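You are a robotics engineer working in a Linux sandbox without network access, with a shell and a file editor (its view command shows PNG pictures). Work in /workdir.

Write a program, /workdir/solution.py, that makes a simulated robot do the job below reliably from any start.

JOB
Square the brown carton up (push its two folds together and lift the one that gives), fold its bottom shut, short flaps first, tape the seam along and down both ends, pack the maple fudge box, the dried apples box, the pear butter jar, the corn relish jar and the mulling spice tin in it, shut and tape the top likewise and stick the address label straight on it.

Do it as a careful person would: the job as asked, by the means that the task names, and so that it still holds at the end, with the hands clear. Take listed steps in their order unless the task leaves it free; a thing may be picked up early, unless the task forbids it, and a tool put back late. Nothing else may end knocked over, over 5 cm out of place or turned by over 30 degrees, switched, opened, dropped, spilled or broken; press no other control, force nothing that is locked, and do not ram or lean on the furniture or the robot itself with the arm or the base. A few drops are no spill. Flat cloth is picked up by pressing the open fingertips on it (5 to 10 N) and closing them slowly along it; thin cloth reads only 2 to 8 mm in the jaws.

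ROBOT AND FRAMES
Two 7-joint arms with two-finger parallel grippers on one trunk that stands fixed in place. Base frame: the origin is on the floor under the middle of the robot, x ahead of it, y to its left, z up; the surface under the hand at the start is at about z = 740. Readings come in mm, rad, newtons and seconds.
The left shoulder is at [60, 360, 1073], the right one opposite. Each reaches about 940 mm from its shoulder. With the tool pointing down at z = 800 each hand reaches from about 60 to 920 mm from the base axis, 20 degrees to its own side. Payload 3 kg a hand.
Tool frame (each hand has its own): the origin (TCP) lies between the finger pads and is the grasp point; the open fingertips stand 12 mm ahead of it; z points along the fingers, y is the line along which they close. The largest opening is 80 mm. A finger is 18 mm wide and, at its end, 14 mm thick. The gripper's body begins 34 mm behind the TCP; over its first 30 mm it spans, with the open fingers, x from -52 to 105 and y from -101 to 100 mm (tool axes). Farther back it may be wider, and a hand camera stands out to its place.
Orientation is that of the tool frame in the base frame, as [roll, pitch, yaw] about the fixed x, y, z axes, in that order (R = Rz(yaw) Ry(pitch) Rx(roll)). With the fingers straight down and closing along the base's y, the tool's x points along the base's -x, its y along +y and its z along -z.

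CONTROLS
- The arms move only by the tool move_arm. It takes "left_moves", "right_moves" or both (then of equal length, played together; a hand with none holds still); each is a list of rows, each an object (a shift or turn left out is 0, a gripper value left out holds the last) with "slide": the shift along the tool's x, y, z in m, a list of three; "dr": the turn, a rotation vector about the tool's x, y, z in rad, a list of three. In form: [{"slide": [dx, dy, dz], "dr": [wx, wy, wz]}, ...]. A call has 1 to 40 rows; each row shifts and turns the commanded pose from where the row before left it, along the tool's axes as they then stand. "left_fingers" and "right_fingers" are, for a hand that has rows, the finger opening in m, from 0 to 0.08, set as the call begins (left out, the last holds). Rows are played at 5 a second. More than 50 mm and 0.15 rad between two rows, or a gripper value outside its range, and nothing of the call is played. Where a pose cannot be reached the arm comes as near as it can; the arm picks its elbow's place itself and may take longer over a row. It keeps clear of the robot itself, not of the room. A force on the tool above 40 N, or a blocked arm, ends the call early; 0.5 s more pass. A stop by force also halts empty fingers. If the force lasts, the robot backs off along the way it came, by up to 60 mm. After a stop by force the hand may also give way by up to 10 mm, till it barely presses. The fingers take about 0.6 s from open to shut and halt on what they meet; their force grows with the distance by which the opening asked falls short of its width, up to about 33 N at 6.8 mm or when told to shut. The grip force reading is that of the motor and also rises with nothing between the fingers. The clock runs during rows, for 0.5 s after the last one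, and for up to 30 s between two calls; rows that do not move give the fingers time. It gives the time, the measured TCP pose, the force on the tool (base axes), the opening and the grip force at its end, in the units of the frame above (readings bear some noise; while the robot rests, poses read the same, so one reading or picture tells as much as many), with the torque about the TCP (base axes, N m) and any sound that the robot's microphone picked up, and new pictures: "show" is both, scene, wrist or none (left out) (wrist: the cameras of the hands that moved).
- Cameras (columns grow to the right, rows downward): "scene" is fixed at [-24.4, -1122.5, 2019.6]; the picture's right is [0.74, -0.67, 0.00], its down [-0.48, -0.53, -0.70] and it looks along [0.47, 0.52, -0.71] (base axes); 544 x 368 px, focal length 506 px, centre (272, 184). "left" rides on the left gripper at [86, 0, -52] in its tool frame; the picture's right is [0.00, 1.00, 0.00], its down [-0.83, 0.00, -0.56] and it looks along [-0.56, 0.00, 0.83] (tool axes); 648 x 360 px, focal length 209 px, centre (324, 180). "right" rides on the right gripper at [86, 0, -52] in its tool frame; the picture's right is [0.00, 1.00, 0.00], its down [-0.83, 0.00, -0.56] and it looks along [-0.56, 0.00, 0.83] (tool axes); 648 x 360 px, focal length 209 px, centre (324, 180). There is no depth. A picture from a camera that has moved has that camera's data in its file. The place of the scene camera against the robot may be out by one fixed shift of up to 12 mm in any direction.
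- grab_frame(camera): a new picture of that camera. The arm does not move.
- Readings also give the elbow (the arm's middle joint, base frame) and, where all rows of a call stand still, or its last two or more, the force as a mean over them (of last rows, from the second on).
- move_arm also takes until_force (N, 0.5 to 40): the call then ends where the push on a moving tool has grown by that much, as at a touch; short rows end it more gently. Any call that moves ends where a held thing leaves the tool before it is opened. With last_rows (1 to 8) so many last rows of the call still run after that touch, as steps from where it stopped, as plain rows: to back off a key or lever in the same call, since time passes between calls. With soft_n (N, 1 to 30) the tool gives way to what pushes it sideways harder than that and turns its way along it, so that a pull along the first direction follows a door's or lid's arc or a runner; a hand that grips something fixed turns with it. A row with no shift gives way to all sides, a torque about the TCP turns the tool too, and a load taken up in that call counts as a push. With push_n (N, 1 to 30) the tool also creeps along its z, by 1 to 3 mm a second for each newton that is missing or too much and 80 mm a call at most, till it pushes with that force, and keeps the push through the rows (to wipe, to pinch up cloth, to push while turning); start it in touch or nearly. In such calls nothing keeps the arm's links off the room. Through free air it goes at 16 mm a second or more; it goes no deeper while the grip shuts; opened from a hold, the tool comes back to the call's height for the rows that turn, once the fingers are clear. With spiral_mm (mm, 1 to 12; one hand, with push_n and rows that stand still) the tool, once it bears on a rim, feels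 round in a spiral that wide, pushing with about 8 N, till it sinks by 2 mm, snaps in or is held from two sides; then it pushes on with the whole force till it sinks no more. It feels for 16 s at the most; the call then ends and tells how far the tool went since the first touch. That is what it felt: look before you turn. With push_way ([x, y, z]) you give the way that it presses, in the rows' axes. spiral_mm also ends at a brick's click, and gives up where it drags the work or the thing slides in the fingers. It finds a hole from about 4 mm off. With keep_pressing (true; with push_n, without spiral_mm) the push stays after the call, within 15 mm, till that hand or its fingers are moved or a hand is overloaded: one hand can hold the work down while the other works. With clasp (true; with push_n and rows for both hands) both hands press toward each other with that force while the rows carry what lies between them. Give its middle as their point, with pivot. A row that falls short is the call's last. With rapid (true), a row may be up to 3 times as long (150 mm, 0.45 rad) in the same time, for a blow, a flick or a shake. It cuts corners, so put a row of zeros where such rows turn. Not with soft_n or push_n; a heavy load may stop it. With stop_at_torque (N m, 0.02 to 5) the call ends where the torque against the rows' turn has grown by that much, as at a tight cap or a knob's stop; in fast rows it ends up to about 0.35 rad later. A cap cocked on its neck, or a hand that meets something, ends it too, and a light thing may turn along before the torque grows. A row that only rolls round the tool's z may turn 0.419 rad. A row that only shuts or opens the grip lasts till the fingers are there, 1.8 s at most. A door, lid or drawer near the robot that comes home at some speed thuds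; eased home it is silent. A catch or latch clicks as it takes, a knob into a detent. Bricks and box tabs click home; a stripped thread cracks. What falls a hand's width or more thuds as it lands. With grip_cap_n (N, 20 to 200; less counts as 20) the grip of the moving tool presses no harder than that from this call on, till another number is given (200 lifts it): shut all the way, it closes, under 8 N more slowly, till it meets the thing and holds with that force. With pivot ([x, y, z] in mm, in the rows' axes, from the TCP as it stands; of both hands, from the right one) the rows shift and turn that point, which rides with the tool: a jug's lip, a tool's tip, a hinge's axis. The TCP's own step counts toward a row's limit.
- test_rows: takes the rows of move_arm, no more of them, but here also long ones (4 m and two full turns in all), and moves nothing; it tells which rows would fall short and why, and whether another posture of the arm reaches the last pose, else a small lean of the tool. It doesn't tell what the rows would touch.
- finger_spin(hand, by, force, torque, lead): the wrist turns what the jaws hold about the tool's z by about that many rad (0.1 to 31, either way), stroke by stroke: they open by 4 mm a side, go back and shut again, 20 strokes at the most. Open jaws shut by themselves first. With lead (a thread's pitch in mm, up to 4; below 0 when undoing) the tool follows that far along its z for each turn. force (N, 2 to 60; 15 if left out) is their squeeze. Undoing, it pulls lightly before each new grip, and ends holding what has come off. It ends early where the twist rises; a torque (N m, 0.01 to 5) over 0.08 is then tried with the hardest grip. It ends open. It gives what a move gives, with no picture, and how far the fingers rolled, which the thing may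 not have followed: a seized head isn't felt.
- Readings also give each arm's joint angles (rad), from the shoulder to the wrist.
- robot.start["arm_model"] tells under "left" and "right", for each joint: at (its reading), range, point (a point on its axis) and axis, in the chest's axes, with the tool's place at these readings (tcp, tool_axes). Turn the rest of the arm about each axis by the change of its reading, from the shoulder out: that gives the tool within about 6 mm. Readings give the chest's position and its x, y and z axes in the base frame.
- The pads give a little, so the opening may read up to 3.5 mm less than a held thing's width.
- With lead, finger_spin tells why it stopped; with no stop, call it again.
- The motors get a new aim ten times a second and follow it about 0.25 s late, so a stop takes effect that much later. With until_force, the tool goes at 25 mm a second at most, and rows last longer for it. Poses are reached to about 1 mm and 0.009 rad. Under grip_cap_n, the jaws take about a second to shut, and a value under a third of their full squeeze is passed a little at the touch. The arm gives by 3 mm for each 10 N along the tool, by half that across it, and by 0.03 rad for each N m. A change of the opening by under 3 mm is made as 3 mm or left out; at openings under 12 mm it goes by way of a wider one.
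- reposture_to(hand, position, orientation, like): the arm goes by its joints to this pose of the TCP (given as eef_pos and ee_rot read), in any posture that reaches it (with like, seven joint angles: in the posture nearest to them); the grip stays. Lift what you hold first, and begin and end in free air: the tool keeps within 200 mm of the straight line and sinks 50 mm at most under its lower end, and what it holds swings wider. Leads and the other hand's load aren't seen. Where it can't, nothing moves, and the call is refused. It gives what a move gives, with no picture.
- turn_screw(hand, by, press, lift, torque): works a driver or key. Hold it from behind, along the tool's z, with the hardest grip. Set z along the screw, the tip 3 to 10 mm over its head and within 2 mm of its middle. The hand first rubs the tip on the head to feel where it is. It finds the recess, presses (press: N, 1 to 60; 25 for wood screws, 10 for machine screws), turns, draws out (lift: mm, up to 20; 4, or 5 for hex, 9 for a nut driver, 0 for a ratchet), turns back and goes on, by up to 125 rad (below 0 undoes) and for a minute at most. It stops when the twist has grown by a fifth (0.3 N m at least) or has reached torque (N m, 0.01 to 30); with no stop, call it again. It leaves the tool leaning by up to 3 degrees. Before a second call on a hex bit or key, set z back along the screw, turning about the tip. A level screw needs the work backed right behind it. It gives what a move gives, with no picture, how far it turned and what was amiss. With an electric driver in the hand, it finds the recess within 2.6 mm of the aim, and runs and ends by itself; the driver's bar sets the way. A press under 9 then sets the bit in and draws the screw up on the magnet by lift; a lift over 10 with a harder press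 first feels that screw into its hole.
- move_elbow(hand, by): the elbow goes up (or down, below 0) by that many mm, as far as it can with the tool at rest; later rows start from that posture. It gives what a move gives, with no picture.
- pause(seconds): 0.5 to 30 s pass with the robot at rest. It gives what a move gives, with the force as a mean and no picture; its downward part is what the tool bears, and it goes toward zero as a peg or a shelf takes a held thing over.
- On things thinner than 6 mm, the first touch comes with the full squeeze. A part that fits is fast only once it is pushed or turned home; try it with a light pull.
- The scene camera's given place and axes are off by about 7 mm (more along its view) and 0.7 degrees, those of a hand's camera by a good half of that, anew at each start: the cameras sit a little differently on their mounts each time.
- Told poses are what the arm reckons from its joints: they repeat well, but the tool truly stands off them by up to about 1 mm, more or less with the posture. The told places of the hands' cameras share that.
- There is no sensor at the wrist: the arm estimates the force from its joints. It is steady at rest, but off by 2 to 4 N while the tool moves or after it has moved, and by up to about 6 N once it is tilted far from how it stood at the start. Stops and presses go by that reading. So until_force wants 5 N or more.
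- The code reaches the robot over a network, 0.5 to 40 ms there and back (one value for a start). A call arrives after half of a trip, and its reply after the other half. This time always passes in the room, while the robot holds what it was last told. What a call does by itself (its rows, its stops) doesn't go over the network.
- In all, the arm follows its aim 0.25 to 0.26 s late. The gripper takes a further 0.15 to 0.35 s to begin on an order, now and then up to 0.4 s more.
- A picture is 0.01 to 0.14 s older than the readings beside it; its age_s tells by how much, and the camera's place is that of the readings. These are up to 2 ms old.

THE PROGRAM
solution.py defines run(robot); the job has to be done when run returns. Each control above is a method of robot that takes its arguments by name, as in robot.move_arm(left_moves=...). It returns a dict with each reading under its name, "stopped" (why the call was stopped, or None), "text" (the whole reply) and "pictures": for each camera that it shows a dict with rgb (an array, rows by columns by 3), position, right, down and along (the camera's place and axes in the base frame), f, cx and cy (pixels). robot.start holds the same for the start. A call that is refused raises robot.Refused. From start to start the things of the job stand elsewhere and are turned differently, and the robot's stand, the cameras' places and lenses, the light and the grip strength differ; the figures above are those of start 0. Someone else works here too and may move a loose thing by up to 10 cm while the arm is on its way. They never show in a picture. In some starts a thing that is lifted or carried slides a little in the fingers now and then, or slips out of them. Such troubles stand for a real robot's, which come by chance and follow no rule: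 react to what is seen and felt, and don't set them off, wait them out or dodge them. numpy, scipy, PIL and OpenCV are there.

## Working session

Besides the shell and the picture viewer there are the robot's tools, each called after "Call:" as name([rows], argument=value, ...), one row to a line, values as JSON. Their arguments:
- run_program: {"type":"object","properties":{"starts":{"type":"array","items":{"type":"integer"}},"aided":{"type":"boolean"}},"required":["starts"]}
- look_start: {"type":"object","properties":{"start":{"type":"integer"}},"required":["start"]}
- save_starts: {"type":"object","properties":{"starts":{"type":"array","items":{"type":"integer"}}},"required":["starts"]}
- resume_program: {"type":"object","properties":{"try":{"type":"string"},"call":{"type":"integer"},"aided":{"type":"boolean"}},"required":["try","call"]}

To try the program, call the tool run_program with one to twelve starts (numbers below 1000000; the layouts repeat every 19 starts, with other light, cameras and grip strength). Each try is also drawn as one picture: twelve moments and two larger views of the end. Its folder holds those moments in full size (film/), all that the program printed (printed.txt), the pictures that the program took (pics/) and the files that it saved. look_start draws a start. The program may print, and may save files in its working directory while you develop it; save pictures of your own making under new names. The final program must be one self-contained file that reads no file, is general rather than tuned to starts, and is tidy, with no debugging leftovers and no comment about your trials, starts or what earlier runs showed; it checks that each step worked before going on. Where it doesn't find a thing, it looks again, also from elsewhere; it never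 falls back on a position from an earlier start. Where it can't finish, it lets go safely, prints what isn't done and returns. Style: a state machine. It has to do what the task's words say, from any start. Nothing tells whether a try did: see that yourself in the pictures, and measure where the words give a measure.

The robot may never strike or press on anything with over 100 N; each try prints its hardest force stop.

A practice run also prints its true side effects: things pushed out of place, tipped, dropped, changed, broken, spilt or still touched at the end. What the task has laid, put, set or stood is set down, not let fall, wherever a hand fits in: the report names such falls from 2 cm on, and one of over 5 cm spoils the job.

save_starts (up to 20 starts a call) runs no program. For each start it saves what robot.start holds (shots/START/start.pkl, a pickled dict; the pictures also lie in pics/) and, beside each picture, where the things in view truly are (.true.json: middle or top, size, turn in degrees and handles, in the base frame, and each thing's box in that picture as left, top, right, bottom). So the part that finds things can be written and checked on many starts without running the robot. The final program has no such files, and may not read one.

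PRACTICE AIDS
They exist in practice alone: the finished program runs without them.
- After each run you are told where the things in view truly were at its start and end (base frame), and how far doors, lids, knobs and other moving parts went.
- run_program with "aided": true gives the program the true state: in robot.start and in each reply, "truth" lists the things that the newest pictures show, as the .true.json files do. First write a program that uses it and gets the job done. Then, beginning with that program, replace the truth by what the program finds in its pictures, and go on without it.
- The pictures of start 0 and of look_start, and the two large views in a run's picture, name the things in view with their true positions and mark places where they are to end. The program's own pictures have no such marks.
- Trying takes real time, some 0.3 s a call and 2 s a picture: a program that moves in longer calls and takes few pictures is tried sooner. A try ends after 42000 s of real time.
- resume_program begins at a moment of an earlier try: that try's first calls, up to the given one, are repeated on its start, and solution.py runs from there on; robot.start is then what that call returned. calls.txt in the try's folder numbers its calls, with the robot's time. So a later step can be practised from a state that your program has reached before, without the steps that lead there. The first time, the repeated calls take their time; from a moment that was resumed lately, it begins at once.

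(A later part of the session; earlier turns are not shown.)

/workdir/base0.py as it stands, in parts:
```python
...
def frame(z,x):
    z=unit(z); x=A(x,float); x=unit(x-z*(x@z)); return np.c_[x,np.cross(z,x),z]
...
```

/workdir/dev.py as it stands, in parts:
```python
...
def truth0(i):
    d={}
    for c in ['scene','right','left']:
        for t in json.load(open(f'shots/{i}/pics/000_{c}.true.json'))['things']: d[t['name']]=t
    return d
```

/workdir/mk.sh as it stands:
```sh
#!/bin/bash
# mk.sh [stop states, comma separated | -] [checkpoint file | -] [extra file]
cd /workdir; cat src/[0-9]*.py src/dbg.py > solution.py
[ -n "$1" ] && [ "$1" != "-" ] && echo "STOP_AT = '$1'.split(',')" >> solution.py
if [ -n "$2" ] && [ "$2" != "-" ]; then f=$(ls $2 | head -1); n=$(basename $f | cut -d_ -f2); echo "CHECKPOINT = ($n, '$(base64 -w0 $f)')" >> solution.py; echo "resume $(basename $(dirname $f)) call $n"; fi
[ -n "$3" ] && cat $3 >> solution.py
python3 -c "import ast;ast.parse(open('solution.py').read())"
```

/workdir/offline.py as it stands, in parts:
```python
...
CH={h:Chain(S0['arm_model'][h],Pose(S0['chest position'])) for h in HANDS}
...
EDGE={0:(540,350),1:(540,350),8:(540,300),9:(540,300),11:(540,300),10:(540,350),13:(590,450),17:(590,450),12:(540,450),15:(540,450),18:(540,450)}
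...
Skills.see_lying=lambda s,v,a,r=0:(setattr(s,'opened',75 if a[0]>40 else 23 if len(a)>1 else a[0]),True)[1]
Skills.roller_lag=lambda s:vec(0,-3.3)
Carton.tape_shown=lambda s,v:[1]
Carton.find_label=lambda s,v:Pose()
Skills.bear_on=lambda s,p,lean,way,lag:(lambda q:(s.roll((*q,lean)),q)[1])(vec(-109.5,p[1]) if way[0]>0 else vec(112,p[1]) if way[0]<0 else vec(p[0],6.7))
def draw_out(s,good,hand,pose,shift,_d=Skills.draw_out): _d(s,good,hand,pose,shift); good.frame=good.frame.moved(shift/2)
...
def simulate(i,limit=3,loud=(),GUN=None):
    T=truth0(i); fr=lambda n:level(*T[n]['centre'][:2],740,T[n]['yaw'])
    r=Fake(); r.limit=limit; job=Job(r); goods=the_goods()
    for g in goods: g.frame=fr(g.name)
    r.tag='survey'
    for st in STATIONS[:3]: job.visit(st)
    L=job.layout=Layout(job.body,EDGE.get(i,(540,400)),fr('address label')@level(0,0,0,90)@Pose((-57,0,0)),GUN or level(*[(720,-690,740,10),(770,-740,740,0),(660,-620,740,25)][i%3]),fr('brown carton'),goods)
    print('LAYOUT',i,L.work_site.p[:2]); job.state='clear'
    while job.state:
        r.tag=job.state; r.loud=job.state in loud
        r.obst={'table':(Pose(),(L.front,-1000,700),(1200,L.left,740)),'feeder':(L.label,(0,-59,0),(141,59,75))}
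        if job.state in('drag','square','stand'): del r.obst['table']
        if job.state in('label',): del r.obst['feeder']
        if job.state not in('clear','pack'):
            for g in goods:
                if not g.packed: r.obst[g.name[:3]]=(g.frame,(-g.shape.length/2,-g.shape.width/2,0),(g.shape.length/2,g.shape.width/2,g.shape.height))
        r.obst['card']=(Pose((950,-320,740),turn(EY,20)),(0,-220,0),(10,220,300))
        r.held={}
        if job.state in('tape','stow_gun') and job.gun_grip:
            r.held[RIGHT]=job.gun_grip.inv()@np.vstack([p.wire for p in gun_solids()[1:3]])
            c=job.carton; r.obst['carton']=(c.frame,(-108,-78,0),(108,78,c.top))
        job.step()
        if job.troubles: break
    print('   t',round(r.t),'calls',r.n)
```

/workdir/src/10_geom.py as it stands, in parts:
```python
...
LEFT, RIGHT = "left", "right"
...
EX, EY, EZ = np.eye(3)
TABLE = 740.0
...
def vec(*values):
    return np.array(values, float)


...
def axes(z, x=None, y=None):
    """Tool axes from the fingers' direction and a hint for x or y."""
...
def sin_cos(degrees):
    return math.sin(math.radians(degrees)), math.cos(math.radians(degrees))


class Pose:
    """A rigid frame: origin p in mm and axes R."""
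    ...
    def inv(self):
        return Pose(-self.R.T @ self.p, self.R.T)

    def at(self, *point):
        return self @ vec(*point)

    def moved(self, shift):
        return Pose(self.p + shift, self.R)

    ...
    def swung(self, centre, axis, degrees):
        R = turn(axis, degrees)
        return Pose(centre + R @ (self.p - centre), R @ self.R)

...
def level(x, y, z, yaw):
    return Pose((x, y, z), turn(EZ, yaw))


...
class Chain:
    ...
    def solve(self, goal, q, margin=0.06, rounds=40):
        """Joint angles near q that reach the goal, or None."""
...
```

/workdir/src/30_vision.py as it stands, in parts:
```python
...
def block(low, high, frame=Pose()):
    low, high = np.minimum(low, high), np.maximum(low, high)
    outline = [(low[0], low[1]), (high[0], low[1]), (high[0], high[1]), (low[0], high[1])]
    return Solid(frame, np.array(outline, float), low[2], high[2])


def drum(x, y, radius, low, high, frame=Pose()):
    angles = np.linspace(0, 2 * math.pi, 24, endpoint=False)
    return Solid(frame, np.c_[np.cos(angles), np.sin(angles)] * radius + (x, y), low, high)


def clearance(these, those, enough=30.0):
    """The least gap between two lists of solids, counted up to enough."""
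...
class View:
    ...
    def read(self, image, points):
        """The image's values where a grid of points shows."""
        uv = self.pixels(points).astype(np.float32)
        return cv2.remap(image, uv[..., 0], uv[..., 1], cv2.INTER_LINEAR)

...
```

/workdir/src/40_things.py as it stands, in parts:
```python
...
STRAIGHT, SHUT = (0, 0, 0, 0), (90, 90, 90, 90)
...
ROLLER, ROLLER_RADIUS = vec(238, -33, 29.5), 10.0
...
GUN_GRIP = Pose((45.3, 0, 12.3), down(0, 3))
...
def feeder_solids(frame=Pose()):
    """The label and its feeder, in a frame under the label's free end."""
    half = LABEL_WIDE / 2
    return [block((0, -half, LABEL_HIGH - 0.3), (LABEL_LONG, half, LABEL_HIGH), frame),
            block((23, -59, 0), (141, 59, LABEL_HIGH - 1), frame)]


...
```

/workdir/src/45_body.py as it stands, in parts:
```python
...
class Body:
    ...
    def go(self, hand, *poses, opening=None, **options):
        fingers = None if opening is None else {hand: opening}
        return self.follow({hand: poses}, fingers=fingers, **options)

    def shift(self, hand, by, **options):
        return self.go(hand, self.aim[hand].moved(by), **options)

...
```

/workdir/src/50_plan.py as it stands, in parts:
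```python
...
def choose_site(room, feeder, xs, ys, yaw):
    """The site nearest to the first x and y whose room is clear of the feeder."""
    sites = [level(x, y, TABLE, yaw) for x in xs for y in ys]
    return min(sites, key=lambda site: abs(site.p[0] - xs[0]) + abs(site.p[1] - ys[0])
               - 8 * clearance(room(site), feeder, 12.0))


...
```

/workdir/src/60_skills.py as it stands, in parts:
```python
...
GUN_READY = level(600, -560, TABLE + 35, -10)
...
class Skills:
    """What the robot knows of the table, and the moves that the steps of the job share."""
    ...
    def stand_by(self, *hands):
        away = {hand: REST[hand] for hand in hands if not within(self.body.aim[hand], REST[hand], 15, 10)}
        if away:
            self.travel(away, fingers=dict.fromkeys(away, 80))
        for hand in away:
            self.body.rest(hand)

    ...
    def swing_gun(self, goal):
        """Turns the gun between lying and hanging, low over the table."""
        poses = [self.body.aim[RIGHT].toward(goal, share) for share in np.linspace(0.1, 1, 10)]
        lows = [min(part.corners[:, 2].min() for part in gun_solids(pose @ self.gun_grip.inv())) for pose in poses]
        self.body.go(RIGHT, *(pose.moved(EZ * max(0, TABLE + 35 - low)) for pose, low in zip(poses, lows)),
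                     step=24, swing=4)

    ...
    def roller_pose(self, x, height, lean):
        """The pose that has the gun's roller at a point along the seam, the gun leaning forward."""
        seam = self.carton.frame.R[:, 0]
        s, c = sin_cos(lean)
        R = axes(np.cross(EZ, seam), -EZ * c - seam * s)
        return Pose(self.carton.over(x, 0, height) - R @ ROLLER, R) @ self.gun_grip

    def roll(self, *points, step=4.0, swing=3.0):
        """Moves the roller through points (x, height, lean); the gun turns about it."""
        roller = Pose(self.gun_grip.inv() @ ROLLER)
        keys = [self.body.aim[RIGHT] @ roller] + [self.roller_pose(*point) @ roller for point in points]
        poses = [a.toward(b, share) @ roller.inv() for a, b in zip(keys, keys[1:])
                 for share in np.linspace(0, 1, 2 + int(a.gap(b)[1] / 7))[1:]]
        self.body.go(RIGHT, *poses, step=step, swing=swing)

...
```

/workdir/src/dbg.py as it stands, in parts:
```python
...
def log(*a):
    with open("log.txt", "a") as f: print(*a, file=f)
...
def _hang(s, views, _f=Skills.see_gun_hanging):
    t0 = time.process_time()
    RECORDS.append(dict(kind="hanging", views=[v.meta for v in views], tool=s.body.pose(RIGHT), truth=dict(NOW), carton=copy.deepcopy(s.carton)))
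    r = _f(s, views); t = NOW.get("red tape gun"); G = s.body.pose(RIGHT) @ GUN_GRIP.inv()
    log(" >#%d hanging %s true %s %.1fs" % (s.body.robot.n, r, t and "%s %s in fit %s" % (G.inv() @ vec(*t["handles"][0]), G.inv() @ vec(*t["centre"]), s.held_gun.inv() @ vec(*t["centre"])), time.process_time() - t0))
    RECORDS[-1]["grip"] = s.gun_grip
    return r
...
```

```bash
cd /workdir && python3 - <<'EOF'
s=open('offline.py').read()
s=s.replace("Skills.roller_lag=lambda s:vec(0,-3.3)\nCarton.tape_shown=lambda s,v:[1]\n","Skills.roller_push=lambda s,w:0\nCarton.tape_shown=lambda s,v:[1,1,1]\nDROOP=[0]\ndef _hang(s,v): s.gun_grip=GUN_GRIP.swung(GUN_GRIP.at(0,0,-6),EY,-DROOP[0])\nSkills.see_gun_hanging=_hang\n")
i=s.index("Skills.bear_on="); j=s.index("\n",i)
s=s[:i]+"""Skills.bear_on=lambda s,p,lean,way,give:(lambda x:(s.roll((x,p[1],lean)),x)[1])(-118.5*way[0])
def _rp(s,keys,depth):
    for x,h,lean,f in keys:
        a,c=sin_cos(f); s.roll((x+c*2.7,h-a*2.7,lean),step=15)
    return 2.72
Skills.roll_pressing=_rp"""+s[j:]
s=s.replace("job.state in('tape','stow_gun') and job.gun_grip","job.state in('start_tape','run_tape','stow_gun') and job.gun_grip")
open('offline.py','w').write(s)
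EOF
cat > /tmp/o1.py <<'EOF'
import sys; sys.path.insert(0,'/workdir')
exec(open('/workdir/offline.py').read())
WORK_YAW=float(sys.argv[1]); DROOP[0]=float(sys.argv[2])
for i in map(int,sys.argv[3:]): simulate(i,limit=6)
EOF
time python3 /tmp/o1.py 150 0 8 2>&1 | cut -c1-220 | tail -50
```

```text
  137 run_tape R[-5 8 23 120 120 50 46]  Lfing-carton:5
  138 run_tape R[-3 4 24 125 124 49 39]  Lfing-carton:5
  139 run_tape R[-1 -2 26 131 131 48 28]  Lfing-carton:5
  140 run_tape R[1 -6 29 134 137 47 20]  Lfing-carton:5
  141 run_tape R[3 -8 31 137 142 46 12]  Lfing-carton:5
  142 run_tape R[5 -12 40 144 161 46 -21] UNREACH R27..R39/40 Lfing-carton:5
  143 run_tape R[5 -12 40 144 161 46 -21] UNREACH R0..R31/32 Lfing-carton:5
  144 run_tape R[5 -12 40 144 161 46 -21] UNREACH R0..R1/2 Lfing-carton:5
  145 run_tape R[-40 85 76 145 161 49 -160]  Lfing-carton:5
  146 run_tape R[-40 86 74 145 159 50 -160]  Lfing-carton:5
  147 run_tape R[-39 87 72 144 157 50 -159]  Lfing-carton:5
  148 run_tape R[-39 87 70 143 154 50 -158]  Lfing-carton:5
  149 run_tape R[-43 89 75 144 161 45 -152] UNREACH R11..R29/30 Lfing-carton:5
  150 run_tape R[-43 89 75 144 161 45 -152] UNREACH R0..R7/8 Lfing-carton:5
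  151 stow_gun R[-43 89 75 144 161 45 -152] UNREACH R0..R1/2 Lfing-carton:5
  152 stow_gun R[-82 71 111 138 152 -2 -35]  Lfing-carton:5
  153 stow_gun R[-76 83 104 124 149 -30 -58] UNREACH R6..R39/40 Lfing-carton:5
  154 stow_gun R[-76 83 104 124 149 -30 -58] UNREACH R0..R9/10 Lfing-carton:5
  155 stow_gun R[-76 83 104 124 149 -30 -58] UNREACH R0..R7/8 Lfing-carton:5
  156 stow_gun R[-76 83 104 124 149 -30 -58] UNREACH R0..R2/3 Lfing-carton:5
  157 stow_gun R[-76 83 104 124 149 -30 -58] UNREACH R0..R4/5 Lfing-carton:5
  158 stow_gun R[-76 83 104 124 149 -30 -58] UNREACH R0..R7/8 Lfing-carton:5
  160 check_tape L[-62 -31 61 135 29 65 -19] R[-76 83 104 124 149 -30 -58] UNREACH R0..R21/22 
  226 pack L[8 66 7 33 -11 95 -198] UNREACH L7..L18/21 
  295 run_tape L[-21 65 55 90 6 56 -107]  Lfing-carton:5
  296 run_tape R[-7 16 25 121 123 53 36]  Lfing-carton:5
  297 run_tape R[-5 12 26 126 127 53 29]  Lfing-carton:5
  298 run_tape R[-3 7 28 132 135 52 18]  Lfing-carton:5
  299 run_tape R[-1 3 30 136 140 52 9]  Lfing-carton:5
  300 run_tape R[1 1 32 139 146 52 1]  Lfing-carton:5
  301 run_tape R[6 -1 37 145 161 54 -28] UNREACH R23..R39/40 Lfing-carton:5
  302 run_tape R[-30 73 66 144 153 60 -144] UNREACH R0..R10/32 Lfing-carton:5
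  303 run_tape R[-31 73 66 143 153 59 -143]  Lfing-carton:5
  304 run_tape R[-31 73 65 143 152 59 -143]  Lfing-carton:5
  305 run_tape R[-30 74 64 142 151 59 -142]  Lfing-carton:5
  306 run_tape R[-29 75 62 141 149 60 -142]  Lfing-carton:5
  307 run_tape R[-27 76 59 140 146 61 -141]  Lfing-carton:5
  308 run_tape R[-44 80 75 140 157 41 -118]  Lfing-carton:5
  309 run_tape R[-47 83 78 139 160 35 -113]  Lfing-carton:5
  310 stow_gun R[-47 79 79 139 161 36 -110]  Lfing-carton:5
  311 stow_gun R[-80 80 98 140 158 0 -56]  Lfing-carton:5
  312 stow_gun R[-76 83 93 122 158 -30 -78] UNREACH R7..R39/40 Lfing-carton:5
  313 stow_gun R[-76 83 93 122 158 -30 -78] UNREACH R0..R9/10 Lfing-carton:5
  314 stow_gun R[-76 83 93 122 158 -30 -78] UNREACH R0..R7/8 Lfing-carton:5
  315 stow_gun R[-76 83 93 122 158 -30 -78] UNREACH R0..R2/3 Lfing-carton:5
  316 stow_gun R[-76 83 93 122 158 -30 -78] UNREACH R0..R4/5 Lfing-carton:5
  317 stow_gun R[-76 83 93 122 158 -30 -78] UNREACH R0..R7/8 Lfing-carton:5
  319 check_tape L[-70 -39 66 134 37 69 -25] R[-76 83 93 122 158 -30 -78] UNREACH R0..R21/22 
The parcel is done.
   t 833 calls 363
real	0m28.202s
user	0m28.117s
sys	0m0.065s
```

```bash
cd /workdir && cat > /tmp/o2.py <<'EOF'
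import sys; sys.path.insert(0,'/workdir')
exec(open('/workdir/offline.py').read())
ch=CH[RIGHT]
print(np.degrees(ch.low),np.degrees(ch.high)); print(ch.points, ch.tool.p)
def rp(fr,top,x,h,lean,droop):
    seam=fr.R[:,0]; s,c=sin_cos(lean); R=axes(np.cross(EZ,seam),-EZ*c-seam*s)
    return Pose(fr.at(x,0,top+h)-R@ROLLER,R)@GUN_GRIP.swung(GUN_GRIP.at(0,0,-6),EY,-droop)
def limits(fr,top,droop):
    q=np.radians([-10,20,15,105,100,60,60])
    q=ch.solve(rp(fr,top,-70,38,-10,droop),q,rounds=200); q0=q
    far=0
    if q is None: return 0,0
    for t in np.linspace(0,1,5): 
        q=ch.solve(rp(fr,top,-70-65*t,38-90*t,-10-10*t,droop),q)
        if q is None: break
    else:
      for L in range(-20,-72,-2):
        q=ch.solve(rp(fr,top,-135,-52,L,droop),q)
        if q is None or ch.solve(rp(fr,top,-140,30,L,droop),q) is None: break
        far=L
    q=q0; near=0
    for t in np.linspace(0,1,8):
        q=ch.solve(rp(fr,top,-70+190*t,10,-10+40*t,droop),q)
        if q is None: return far,0
    for L in range(30,92,2):
        q=ch.solve(rp(fr,top,126,-8,L,droop),q)
        if q is None or ch.solve(rp(fr,top,116,-56,L,droop),q) is None: break
        near=L
    return far,near
for x in (616,636,666):
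  for y in (-70,-100,-130,-160):
    print(x,y,end=' | ')
    for yaw in (152,157,163,168):
        r=[limits(level(x,y,740,yaw),top,d) for top in (188,115) for d in (0,12)]
        print(yaw,'far %d/%d near %d/%d'%(max(r[0][0],r[2][0]),max(r[1][0],r[3][0]),min(r[0][1],r[2][1]),min(r[1][1],r[3][1])),end=' | ')
    print()
EOF
time python3 /tmp/o2.py 2>&1 | cut -c1-220; for i in 077_start43 077_start42 077_start44 077_start46; do grep -h "edges" runs/$i/log.txt | cut -c1-80; done
```

```text
[-164.  -99. -164.    6. -164.  -33. -209.] [164.  99. 164. 174. 164. 179. 119.]
[[  60. -360. 1073.]
 [  60. -360. 1073.]
 [  36. -357. 1388.]
 [ 118. -366. 1394.]
 [ 473. -405. 1230.]
 [ 473. -405. 1230.]
 [ 560. -414. 1124.]] [ 560. -414. 1024.]
616 -70 | 152 far -54/-42 near 38/0 | 157 far -48/-38 near 56/38 | 163 far -42/-34 near 90/50 | 168 far -34/-28 near 90/66 | 
616 -100 | 152 far -54/-44 near 46/32 | 157 far -48/-38 near 70/42 | 163 far -42/-34 near 90/56 | 168 far -36/-28 near 90/82 | 
616 -130 | 152 far -52/-42 near 52/36 | 157 far -48/-38 near 90/46 | 163 far -42/-34 near 90/64 | 168 far -36/-28 near 90/90 | 
616 -160 | 152 far -52/-42 near 62/40 | 157 far -48/-38 near 90/52 | 163 far -42/-34 near 68/90 | 168 far -36/-28 near 90/90 | 
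636 -70 | 152 far -50/-40 near 44/30 | 157 far -44/-34 near 64/40 | 163 far -36/-28 near 90/54 | 168 far -28/-22 near 90/78 | 
636 -100 | 152 far -50/-40 near 50/34 | 157 far -44/-34 near 90/44 | 163 far -36/-28 near 90/60 | 168 far -28/-22 near 90/90 | 
636 -130 | 152 far -48/-40 near 58/38 | 157 far -44/-34 near 90/50 | 163 far -36/-28 near 90/68 | 168 far -28/-22 near 90/90 | 
636 -160 | 152 far -48/-38 near 74/44 | 157 far -44/-34 near 90/56 | 163 far -36/-28 near 90/72 | 168 far -28/-22 near 90/90 | 
666 -70 | 152 far -42/-32 near 54/34 | 157 far -34/-28 near 76/44 | 163 far -24/0 near 90/60 | 168 far 0/0 near 90/90 | 
666 -100 | 152 far -42/-34 near 60/38 | 157 far -34/-28 near 90/48 | 163 far -26/-20 near 90/70 | 168 far 0/0 near 90/90 | 
666 -130 | 152 far -42/-32 near 70/42 | 157 far -34/-28 near 90/54 | 163 far -26/-20 near 90/90 | 168 far 0/0 near 90/90 | 
666 -160 | 152 far -42/-32 near 90/48 | 157 far -34/-26 near 90/60 | 163 far -26/-20 near 90/90 | 168 far 0/0 near 90/90 | 
 > edges 541.0 403.0 sites [ 638. -125.] [636. -70.] label [57.7 -2.3 75. ] yaw+
 > edges 541.0 399.0 sites [ 638. -125.] [636. -70.] label [56.9  1.1 75. ] yaw+
 > edges 539.0 399.0 sites [ 628. -125.] [ 616. -155.] label [57.6  0.2 75. ] ya
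 > edges 541.0 299.0 sites [ 638. -125.] [ 636. -100.] label [56.8  0.2 75. ] ya
real	0m8.644s
user	0m8.780s
sys	0m0.044s
```

```bash
cd /workdir && cat > h_reach.py <<'EOF'
def HOOK(job):
    s, body, carton = job, job.body, job.carton
    import re
    body.go(RIGHT, GUN_READY @ s.gun_grip, step=15, swing=4)
    s.swing_gun(s.roller_pose(-70, 40, -10).moved(carton.frame.R[:, 1] * 130))
    def test(poses):
        steps = [a.inv() @ b for a, b in zip([body.aim[RIGHT]] + poses, poses)]
        r = body.robot.robot.test_rows(right_moves=[{"slide": (st.p / 1000).tolist(), "dr": Rotation.from_matrix(st.R).as_rotvec().tolist()} for st in steps])
        return r["text"]
    first = True
    for x, y, yaw in [(616,-150,156),(616,-150,152),(636,-100,157),(636,-100,152),(636,-150,152),(636,-150,148),(666,-150,152),(666,-150,148),(666,-150,144)]:
        for lower in (STRAIGHT, SHUT):
            carton.frame, carton.lower = level(x, y, TABLE, yaw), lower
            far = [(-70, 38, -10)] + [(-140, -52, L) for L in range(-40, -68, -3)]
            near = [(-70, 38, -10), (0, 10, -10), (110, 10, 25), (124, 2, 45)] + [(126, -8, L) for L in range(56, 87, 5)] + [(116, -56, 86), (112, -56, 52), (116, -56, 27)]
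            for name, keys in (("far", far), ("near", near)):
                t = test([s.roller_pose(*k) for k in keys])
                if first: print(t); first = False
                log("T", x, y, yaw, lower[0], name, t.replace("\n", " | ")[:400])
    job.state = None
EOF
./mk.sh - 'runs/077_start46/ck_165_tape.bin' h_reach.py
```

```text
resume 077_start46 call 165
```

Call:
resume_program(try="077_start46", call=165, aided=true)

```text
start 46: the program ran to its end; ended at 365 s after 38 calls; force stops 0; side effects: parcel back bottom is still touched; parcel front bottom is still touched; parcel gun is still touched; picture: runs/084_start46/film.png
truly, at the start (base frame, mm): brown carton middle [672.0, -370.0, 742.0], turned -81.0 degrees; maple fudge box middle [706.0, -142.0, 758.0], turned -126.0 degrees; brown carton inside top [623.0, -378.0, 818.0], turned -81.0 degrees; dried apples box middle [745.0, -26.0, 762.0], turned -31.0 degrees; pear butter jar middle [604.0, -150.0, 763.0], turned -89.0 degrees; corn relish jar middle [607.0, -72.0, 763.0], turned 130.0 degrees; mulling spice tin middle [659.0, 67.0, 760.0], turned 158.0 degrees; address label middle [861.0, -50.0, 815.0], turned -81.0 degrees; brown carton left bottom flap middle [579.0, -355.0, 748.0], turned to 0.0 degrees (shut 90.0, open 0.0); brown carton front bottom flap middle [579.0, -385.0, 742.0], turned to 0.0 degrees (shut 90.0, open 0.0); brown carton back bottom flap middle [603.0, -533.0, 751.0], turned to 0.0 degrees (shut 90.0, open 0.0); brown carton left wall middle [667.0, -340.0, 748.0], turned to 2.0 degrees (shut 90.0, open 0.0); brown carton back wall middle [696.0, -518.0, 751.0], turned to 178.0 degrees (shut 90.0, open 0.0); brown carton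 left top flap middle [756.0, -326.0, 748.0], turned to 0.0 degrees (shut 90.0, open 0.0); brown carton front top flap middle [765.0, -355.0, 742.0], turned to 0.0 degrees (shut 90.0, open 0.0); brown carton back top flap middle [788.0, -503.0, 751.0], turned to 0.0 degrees (shut 90.0, open 0.0)
truly, at the end (base frame, mm): brown carton middle [620.0, -175.0, 871.0], turned -18.0 degrees; maple fudge box middle [583.0, 161.0, 758.0], turned -107.0 degrees; brown carton inside top [643.0, -102.0, 921.0], turned -18.0 degrees; dried apples box middle [622.0, 250.0, 762.0], turned -107.0 degrees; pear butter jar middle [704.0, 154.0, 763.0], turned -156.0 degrees; corn relish jar middle [777.0, 214.0, 763.0], turned 63.0 degrees; mulling spice tin middle [696.0, 224.0, 760.0], turned 92.0 degrees; address label middle [861.0, -50.0, 815.0], turned -81.0 degrees; brown carton left bottom flap middle [580.0, -83.0, 923.0], turned to 89.7 degrees (shut 90.0, open 0.0); brown carton front bottom flap middle [631.0, -138.0, 928.0], turned to 88.5 degrees (shut 90.0, open 0.0); red tape gun middle [745.0, -261.0, 1101.0], turned 121.0 degrees; brown carton left wall middle [545.0, -70.0, 871.0], turned to 87.4 degrees (shut 90.0, open 0.0); brown carton back bottom flap middle [661.0, -67.0, 927.0], turned to 90.0 degrees (shut 90.0, open 0.0); brown carton back wall middle [673.0, -30.0, 871.0], turned to 92.6 degrees (shut 90.0, open 0.0); brown carton right bottom flap middle [712.0, -122.0, 923.0], turned to 89.7 degrees (shut 90.0, open 0.0); brown carton left top flap middle [545.0, -70.0, 782.0], turned to 0.0 degrees (shut 90.0, open 0.0)
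truly, parts that move: brown carton left bottom flap turns from 90 (shut) to 0 (open) degrees: 0 at the start, 0 to 111 on the way, 89.7 at the end; brown carton front bottom flap turns from 90 (shut) to 0 (open) degrees: 0 at the start, -3.4 to 88.5 on the way, 88.5 at the end; brown carton back bottom flap turns from 90 (shut) to 0 (open) degrees: 0 at the start, -0.8 to 90 on the way, 90 at the end; brown carton left wall turns from 90 (shut) to 0 (open) degrees: 2 at the start, 2 to 90 on the way, 87.4 at the end; brown carton back wall turns from 90 (shut) to 0 (open) degrees: 178 at the start, 90 to 178 on the way, 92.6 at the end; brown carton left top flap turns from 90 (shut) to 0 (open) degrees: 0 at the start, 0 to 0 on the way, 0 at the end; brown carton front top flap turns from 90 (shut) to 0 (open) degrees: 0 at the start, -1.1 to 0.3 on the way, -0.5 at the end; brown carton back top flap turns from 90 (shut) to 0 (open) degrees: 0 at the start, 0 to 2.3 on the way, 1.8 at the end
right hand would fall short: row 8, 9, 10, 11 (row 8: joint 7 at its end (1 is at the shoulder); short by 8.0 mm and 0.035 rad; no clear posture reaches the last pose from here; it does with the tool turned by [-0.192, 0.07, -0.489] rad about the base axes)
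ended #167 t=364
```

```bash
cd /workdir && grep "^T " runs/084*/log.txt | sed -e 's/right hand would fall short: //; s/(1 is at the shoulder)//; s/; no clear posture.*//; s/; short by.*//' | cut -c1-150
```

```text
T 616 -150 156 0 far row 8, 9, 10, 11 (row 8: joint 7 at its end 
T 616 -150 156 0 near row 3, 4, 5, 6, 7, 8, 9, 10, 11, 12, 13, 14 (row 3: the arm would meet the other arm
T 616 -150 156 90 far row 8, 9, 10, 11 (row 8: joint 7 at its end 
T 616 -150 156 90 near row 3, 4, 5, 6, 7, 8, 9, 10, 11 (row 3: the arm would meet the other arm
T 616 -150 152 0 far row 10, 11 (row 10: joint 7 at its end 
T 616 -150 152 0 near row 3, 4, 5, 6, 7, 8, 9, 10, 11, 12, 13, 14 (row 3: the arm would meet the other arm
T 616 -150 152 90 far row 10, 11 (row 10: joint 7 at its end 
T 616 -150 152 90 near row 3, 4, 5, 6, 7, 8, 9, 10, 11, 12, 13, 14 (row 3: the arm would meet the other arm
T 636 -100 157 0 far row 6, 7, 8, 9, 10, 11 (row 6: joint 7 at its end 
T 636 -100 157 0 near row 3, 4, 5, 6, 7, 8, 9, 10, 11, 12, 13, 14 (row 3: the arm would meet the other arm
T 636 -100 157 90 far row 5, 6, 7, 8, 9, 10, 11 (row 5: the arm is stretched
T 636 -100 157 90 near row 3, 4, 5, 6, 7, 8, 9, 10, 11, 12, 13, 14 (row 3: the arm would meet the other arm
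T 636 -100 152 0 far row 8, 9, 10, 11 (row 8: joint 7 at its end 
T 636 -100 152 0 near row 3, 4, 5, 6, 7, 8, 9, 10, 11, 12, 13, 14 (row 3: the arm would meet the other arm
T 636 -100 152 90 far row 8, 9, 10, 11 (row 8: joint 7 at its end 
T 636 -100 152 90 near row 3, 4, 5, 6, 7, 8, 9, 10, 11, 12, 13, 14 (row 3: the arm would meet the other arm
T 636 -150 152 0 far row 8, 9, 10, 11 (row 8: joint 7 at its end 
T 636 -150 152 0 near row 3, 4, 5, 6, 7, 8, 9, 10, 11, 12, 13, 14 (row 3: the arm would meet the other arm
T 636 -150 152 90 far row 8, 9, 10, 11 (row 8: joint 7 at its end 
T 636 -150 152 90 near row 3, 4, 5, 6, 7, 8, 9, 10, 11, 12, 13, 14 (row 3: the arm would meet the other arm
T 636 -150 148 0 far row 10, 11 (row 10: joint 7 at its end 
T 636 -150 148 0 near row 3, 4, 5, 6, 7, 8, 9, 10, 11, 12, 13, 14 (row 3: the arm would meet the other arm
T 636 -150 148 90 far row 10, 11 (row 10: joint 7 at its end 
T 636 -150 148 90 near row 3, 4, 5, 6, 7, 8, 9, 10, 11, 12, 13, 14 (row 3: the arm would meet the other arm
T 666 -150 152 0 far row 5, 6, 7, 8, 9, 10, 11 (row 5: joint 7 at its end 
T 666 -150 152 0 near row 3, 4, 5, 6, 7, 8, 9, 10, 11, 12, 13, 14 (row 3: the arm would meet the other arm
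T 666 -150 152 90 far row 3, 4, 5, 6, 7, 8, 9, 10, 11 (row 3: the arm is stretched
T 666 -150 152 90 near row 3, 4, 5, 6, 7, 8, 9, 10, 11, 12, 13, 14 (row 3: the arm would meet the other arm
T 666 -150 148 0 far row 7, 8, 9, 10, 11 (row 7: joint 7 at its end 
T 666 -150 148 0 near row 3, 4, 5, 6, 7, 8, 9, 10, 11, 12, 13, 14 (row 3: the arm would meet the other arm
T 666 -150 148 90 far row 6, 7, 8, 9, 10, 11 (row 6: joint 7 at its end 
T 666 -150 148 90 near row 3, 4, 5, 6, 7, 8, 9, 10, 11, 12, 13, 14 (row 3: the arm would meet the other arm
T 666 -150 144 0 far row 9, 10, 11 (row 9: joint 7 at its end 
T 666 -150 144 0 near row 3, 4, 5, 6, 7, 8, 9, 10, 11, 12, 13, 14 (row 3: the arm would meet the other arm
T 666 -150 144 90 far row 9, 10, 11 (row 9: joint 7 at its end 
T 666 -150 144 90 near row 3, 4, 5, 6, 7, 8, 9, 10, 11, 12, 13, 14 (row 3: the arm would meet the other arm
```

```bash
cd /workdir && python3 - <<'EOF'
s=open('h_reach.py').read()
s=s.replace("    first = True\n","    first = False\n    body.shift(LEFT, EZ * 100); s.stand_by(LEFT)\n")
s=s.replace('(("far", far), ("near", near))','(("near", near),)')
s=s.replace("(616,-150,156),","(636,-70,163),(616,-150,156),").replace("(666,-150,144)","(666,-150,144),(636,-180,150),(666,-190,148)")
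open('h_reach.py','w').write(s)
EOF
./mk.sh - 'runs/077_start46/ck_165_tape.bin' h_reach.py
```

```text
resume 077_start46 call 165
```

Call:
resume_program(try="077_start46", call=165, aided=false)

```text
start 46: the program ran to its end; ended at 370 s after 29 calls; force stops 0; side effects: parcel gun is still touched; picture: runs/085_start46/film.png
truly, at the start (base frame, mm): brown carton middle [672.0, -370.0, 742.0], turned -81.0 degrees; maple fudge box middle [706.0, -142.0, 758.0], turned -126.0 degrees; brown carton inside top [623.0, -378.0, 818.0], turned -81.0 degrees; dried apples box middle [745.0, -26.0, 762.0], turned -31.0 degrees; pear butter jar middle [604.0, -150.0, 763.0], turned -89.0 degrees; corn relish jar middle [607.0, -72.0, 763.0], turned 130.0 degrees; mulling spice tin middle [659.0, 67.0, 760.0], turned 158.0 degrees; address label middle [861.0, -50.0, 815.0], turned -81.0 degrees; brown carton left bottom flap middle [579.0, -355.0, 748.0], turned to 0.0 degrees (shut 90.0, open 0.0); brown carton front bottom flap middle [579.0, -385.0, 742.0], turned to 0.0 degrees (shut 90.0, open 0.0); brown carton back bottom flap middle [603.0, -533.0, 751.0], turned to 0.0 degrees (shut 90.0, open 0.0); brown carton left wall middle [667.0, -340.0, 748.0], turned to 2.0 degrees (shut 90.0, open 0.0); brown carton back wall middle [696.0, -518.0, 751.0], turned to 178.0 degrees (shut 90.0, open 0.0); brown carton left top flap middle [756.0, -326.0, 748.0], turned to 0.0 degrees (shut 90.0, open 0.0); brown carton front top flap middle [765.0, -355.0, 742.0], turned to 0.0 degrees (shut 90.0, open 0.0); brown carton back top flap middle [788.0, -503.0, 751.0], turned to 0.0 degrees (shut 90.0, open 0.0)
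truly, at the end (base frame, mm): brown carton middle [619.0, -175.0, 871.0], turned -18.0 degrees; maple fudge box middle [583.0, 161.0, 758.0], turned -107.0 degrees; pear butter jar middle [704.0, 154.0, 763.0], turned -156.0 degrees; corn relish jar middle [777.0, 214.0, 763.0], turned 63.0 degrees; mulling spice tin middle [696.0, 224.0, 760.0], turned 92.0 degrees; address label middle [861.0, -50.0, 815.0], turned -81.0 degrees; red tape gun middle [746.0, -261.0, 1101.0], turned 120.0 degrees; brown carton front bottom flap middle [628.0, -147.0, 951.0], turned to 51.6 degrees (shut 90.0, open 0.0); brown carton right bottom flap middle [712.0, -123.0, 924.0], turned to 88.7 degrees (shut 90.0, open 0.0); brown carton back bottom flap middle [663.0, -60.0, 950.0], turned to 52.7 degrees (shut 90.0, open 0.0); brown carton left bottom flap middle [580.0, -83.0, 924.0], turned to 88.7 degrees (shut 90.0, open 0.0); brown carton back wall middle [672.0, -31.0, 871.0], turned to 92.5 degrees (shut 90.0, open 0.0); brown carton left wall middle [544.0, -70.0, 871.0], turned to 87.5 degrees (shut 90.0, open 0.0); brown carton back top flap middle [672.0, -32.0, 778.0], turned to 1.3 degrees (shut 90.0, open 0.0)
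truly, parts that move: brown carton left bottom flap turns from 90 (shut) to 0 (open) degrees: 0 at the start, 0 to 89.7 on the way, 88.7 at the end; brown carton front bottom flap turns from 90 (shut) to 0 (open) degrees: 0 at the start, 0 to 88.5 on the way, 51.6 at the end; brown carton back bottom flap turns from 90 (shut) to 0 (open) degrees: 0 at the start, 0 to 90 on the way, 52.7 at the end; brown carton left wall turns from 90 (shut) to 0 (open) degrees: 2 at the start, 2 to 87.5 on the way, 87.5 at the end; brown carton back wall turns from 90 (shut) to 0 (open) degrees: 178 at the start, 92.5 to 178 on the way, 92.5 at the end; brown carton left top flap turns from 90 (shut) to 0 (open) degrees: 0 at the start, 0 to 0 on the way, 0 at the end; brown carton front top flap turns from 90 (shut) to 0 (open) degrees: 0 at the start, 0 to 0 on the way, 0 at the end; brown carton back top flap turns from 90 (shut) to 0 (open) degrees: 0 at the start, 0 to 1.8 on the way, 1.3 at the end
ended #170 t=370
```

```bash
cd /workdir && grep "^T " runs/085*/log.txt | sed -e 's/right hand would fall short: //; s/(1 is at the shoulder)//; s/; no clear posture.*//; s/; short by.*//' | cut -c1-150
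```

```text
T 636 -70 163 0 near every row is in reach
T 636 -70 163 90 near every row is in reach
T 616 -150 156 0 near every row is in reach
T 616 -150 156 90 near every row is in reach
T 616 -150 152 0 near every row is in reach
T 616 -150 152 90 near every row is in reach
T 636 -100 157 0 near every row is in reach
T 636 -100 157 90 near every row is in reach
T 636 -100 152 0 near row 7 (row 7: joint 5 at its end 
T 636 -100 152 90 near every row is in reach
T 636 -150 152 0 near every row is in reach
T 636 -150 152 90 near every row is in reach
T 636 -150 148 0 near row 7, 8 (row 7: joint 5 at its end 
T 636 -150 148 90 near every row is in reach
T 666 -150 152 0 near every row is in reach
T 666 -150 152 90 near every row is in reach
T 666 -150 148 0 near every row is in reach
T 666 -150 148 90 near every row is in reach
T 666 -150 144 0 near row 5, 6, 7, 8, 9, 10, 11, 12, 13 (row 5: joint 5 at its end 
T 666 -150 144 90 near every row is in reach
T 636 -180 150 0 near every row is in reach
T 636 -180 150 90 near every row is in reach
T 666 -190 148 0 near every row is in reach
T 666 -190 148 90 near every row is in reach
```

```bash
cd /workdir && cat > /tmp/o3.py <<'EOF'
import sys; sys.path.insert(0,'/workdir')
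exec(open('/workdir/offline.py').read())
def work_room(frame):
    return [drum(0, 0, 136, 0, 270, frame), block((-104, -156, 45), (104, 156, 135), frame),
            block((-103, -195, 76), (103, 195, 200), frame), block((-18, -225, 0), (18, 225, 80), frame),
            block((-315, -32, 15), (-100, 32, 200), frame)]
for i in range(19):
    T=truth0(i); fr=lambda n:level(*T[n]['centre'][:2],740,T[n]['yaw'])
    lab=fr('address label')@level(0,0,0,90)@Pose((-57,0,0)); front=EDGE.get(i,(540,400))[0]
    out=''
    for yaw in (150,152):
        s=choose_site(work_room,feeder_solids(lab),np.arange(max(front+76,636),front+75,-5),np.arange(-160,-260,-5),yaw)
        out+=' | %s cl %s'%(s.p[:2],[int(clearance([p],feeder_solids(lab),30.0)) for p in work_room(s)])
    print(i,lab.p[:2],int(lab.yaw),front,out)
EOF
python3 /tmp/o3.py
```

```text
0 [836. -17.] -27 540  | [ 621. -160.] cl [30, 30, 13, 30, 30] | [ 631. -160.] cl [30, 28, 11, 30, 30]
1 [796.   1.] 17 540  | [ 636. -175.] cl [30, 30, 11, 20, 30] | [ 636. -185.] cl [30, 30, 14, 27, 30]
2 [782. -36.] -8 540  | [ 636. -250.] cl [30, 30, 14, 11, 30] | [ 636. -250.] cl [30, 30, 11, 16, 30]
3 [772.  27.] -1 540  | [ 631. -185.] cl [30, 30, 15, 11, 30] | [ 636. -190.] cl [30, 30, 15, 13, 30]
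4 [830.  26.] 3 540  | [ 636. -160.] cl [30, 30, 24, 30, 30] | [ 636. -160.] cl [30, 30, 23, 30, 30]
5 [826.  24.] -20 540  | [ 636. -170.] cl [30, 30, 13, 30, 30] | [ 631. -160.] cl [30, 30, 13, 30, 30]
6 [752.  73.] -1 540  | [ 631. -175.] cl [30, 30, 30, 11, 30] | [ 636. -175.] cl [30, 30, 28, 11, 30]
7 [778.  30.] 0 540  | [ 636. -175.] cl [30, 30, 12, 11, 30] | [ 636. -180.] cl [30, 30, 13, 17, 30]
8 [805. -59.] 8 540  | [ 636. -240.] cl [30, 30, 14, 30, 30] | [ 636. -245.] cl [30, 30, 13, 30, 30]
9 [828. 120.] -22 540  | [ 636. -160.] cl [30, 30, 30, 30, 30] | [ 636. -160.] cl [30, 30, 30, 30, 30]
10 [807.  14.] 13 540  | [ 636. -160.] cl [30, 30, 12, 30, 30] | [ 636. -165.] cl [30, 30, 12, 30, 30]
11 [788. -68.] 1 540  | [ 621. -165.] cl [30, 2, 1, 30, 30] | [ 626. -160.] cl [30, 0, 1, 30, 30]
12 [811.  68.] 29 540  | [ 636. -160.] cl [30, 30, 30, 30, 30] | [ 636. -160.] cl [30, 30, 30, 30, 30]
13 [845.  32.] 29 590  | [ 666. -160.] cl [30, 30, 30, 30, 30] | [ 666. -160.] cl [30, 30, 30, 30, 30]
14 [785.  -9.] 0 540  | [ 636. -210.] cl [30, 30, 11, 15, 30] | [ 636. -215.] cl [30, 30, 14, 21, 30]
15 [776.  79.] -1 540  | [ 636. -160.] cl [30, 30, 30, 15, 30] | [ 636. -160.] cl [30, 30, 30, 17, 30]
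16 [820.  54.] -33 540  | [ 636. -160.] cl [30, 30, 19, 30, 30] | [ 636. -160.] cl [30, 30, 16, 30, 30]
17 [828.  80.] 0 590  | [ 666. -160.] cl [30, 30, 30, 30, 30] | [ 666. -160.] cl [30, 30, 30, 30, 30]
18 [790.  19.] -15 540  | [ 636. -195.] cl [30, 30, 13, 15, 30] | [ 636. -195.] cl [30, 30, 11, 21, 30]
```

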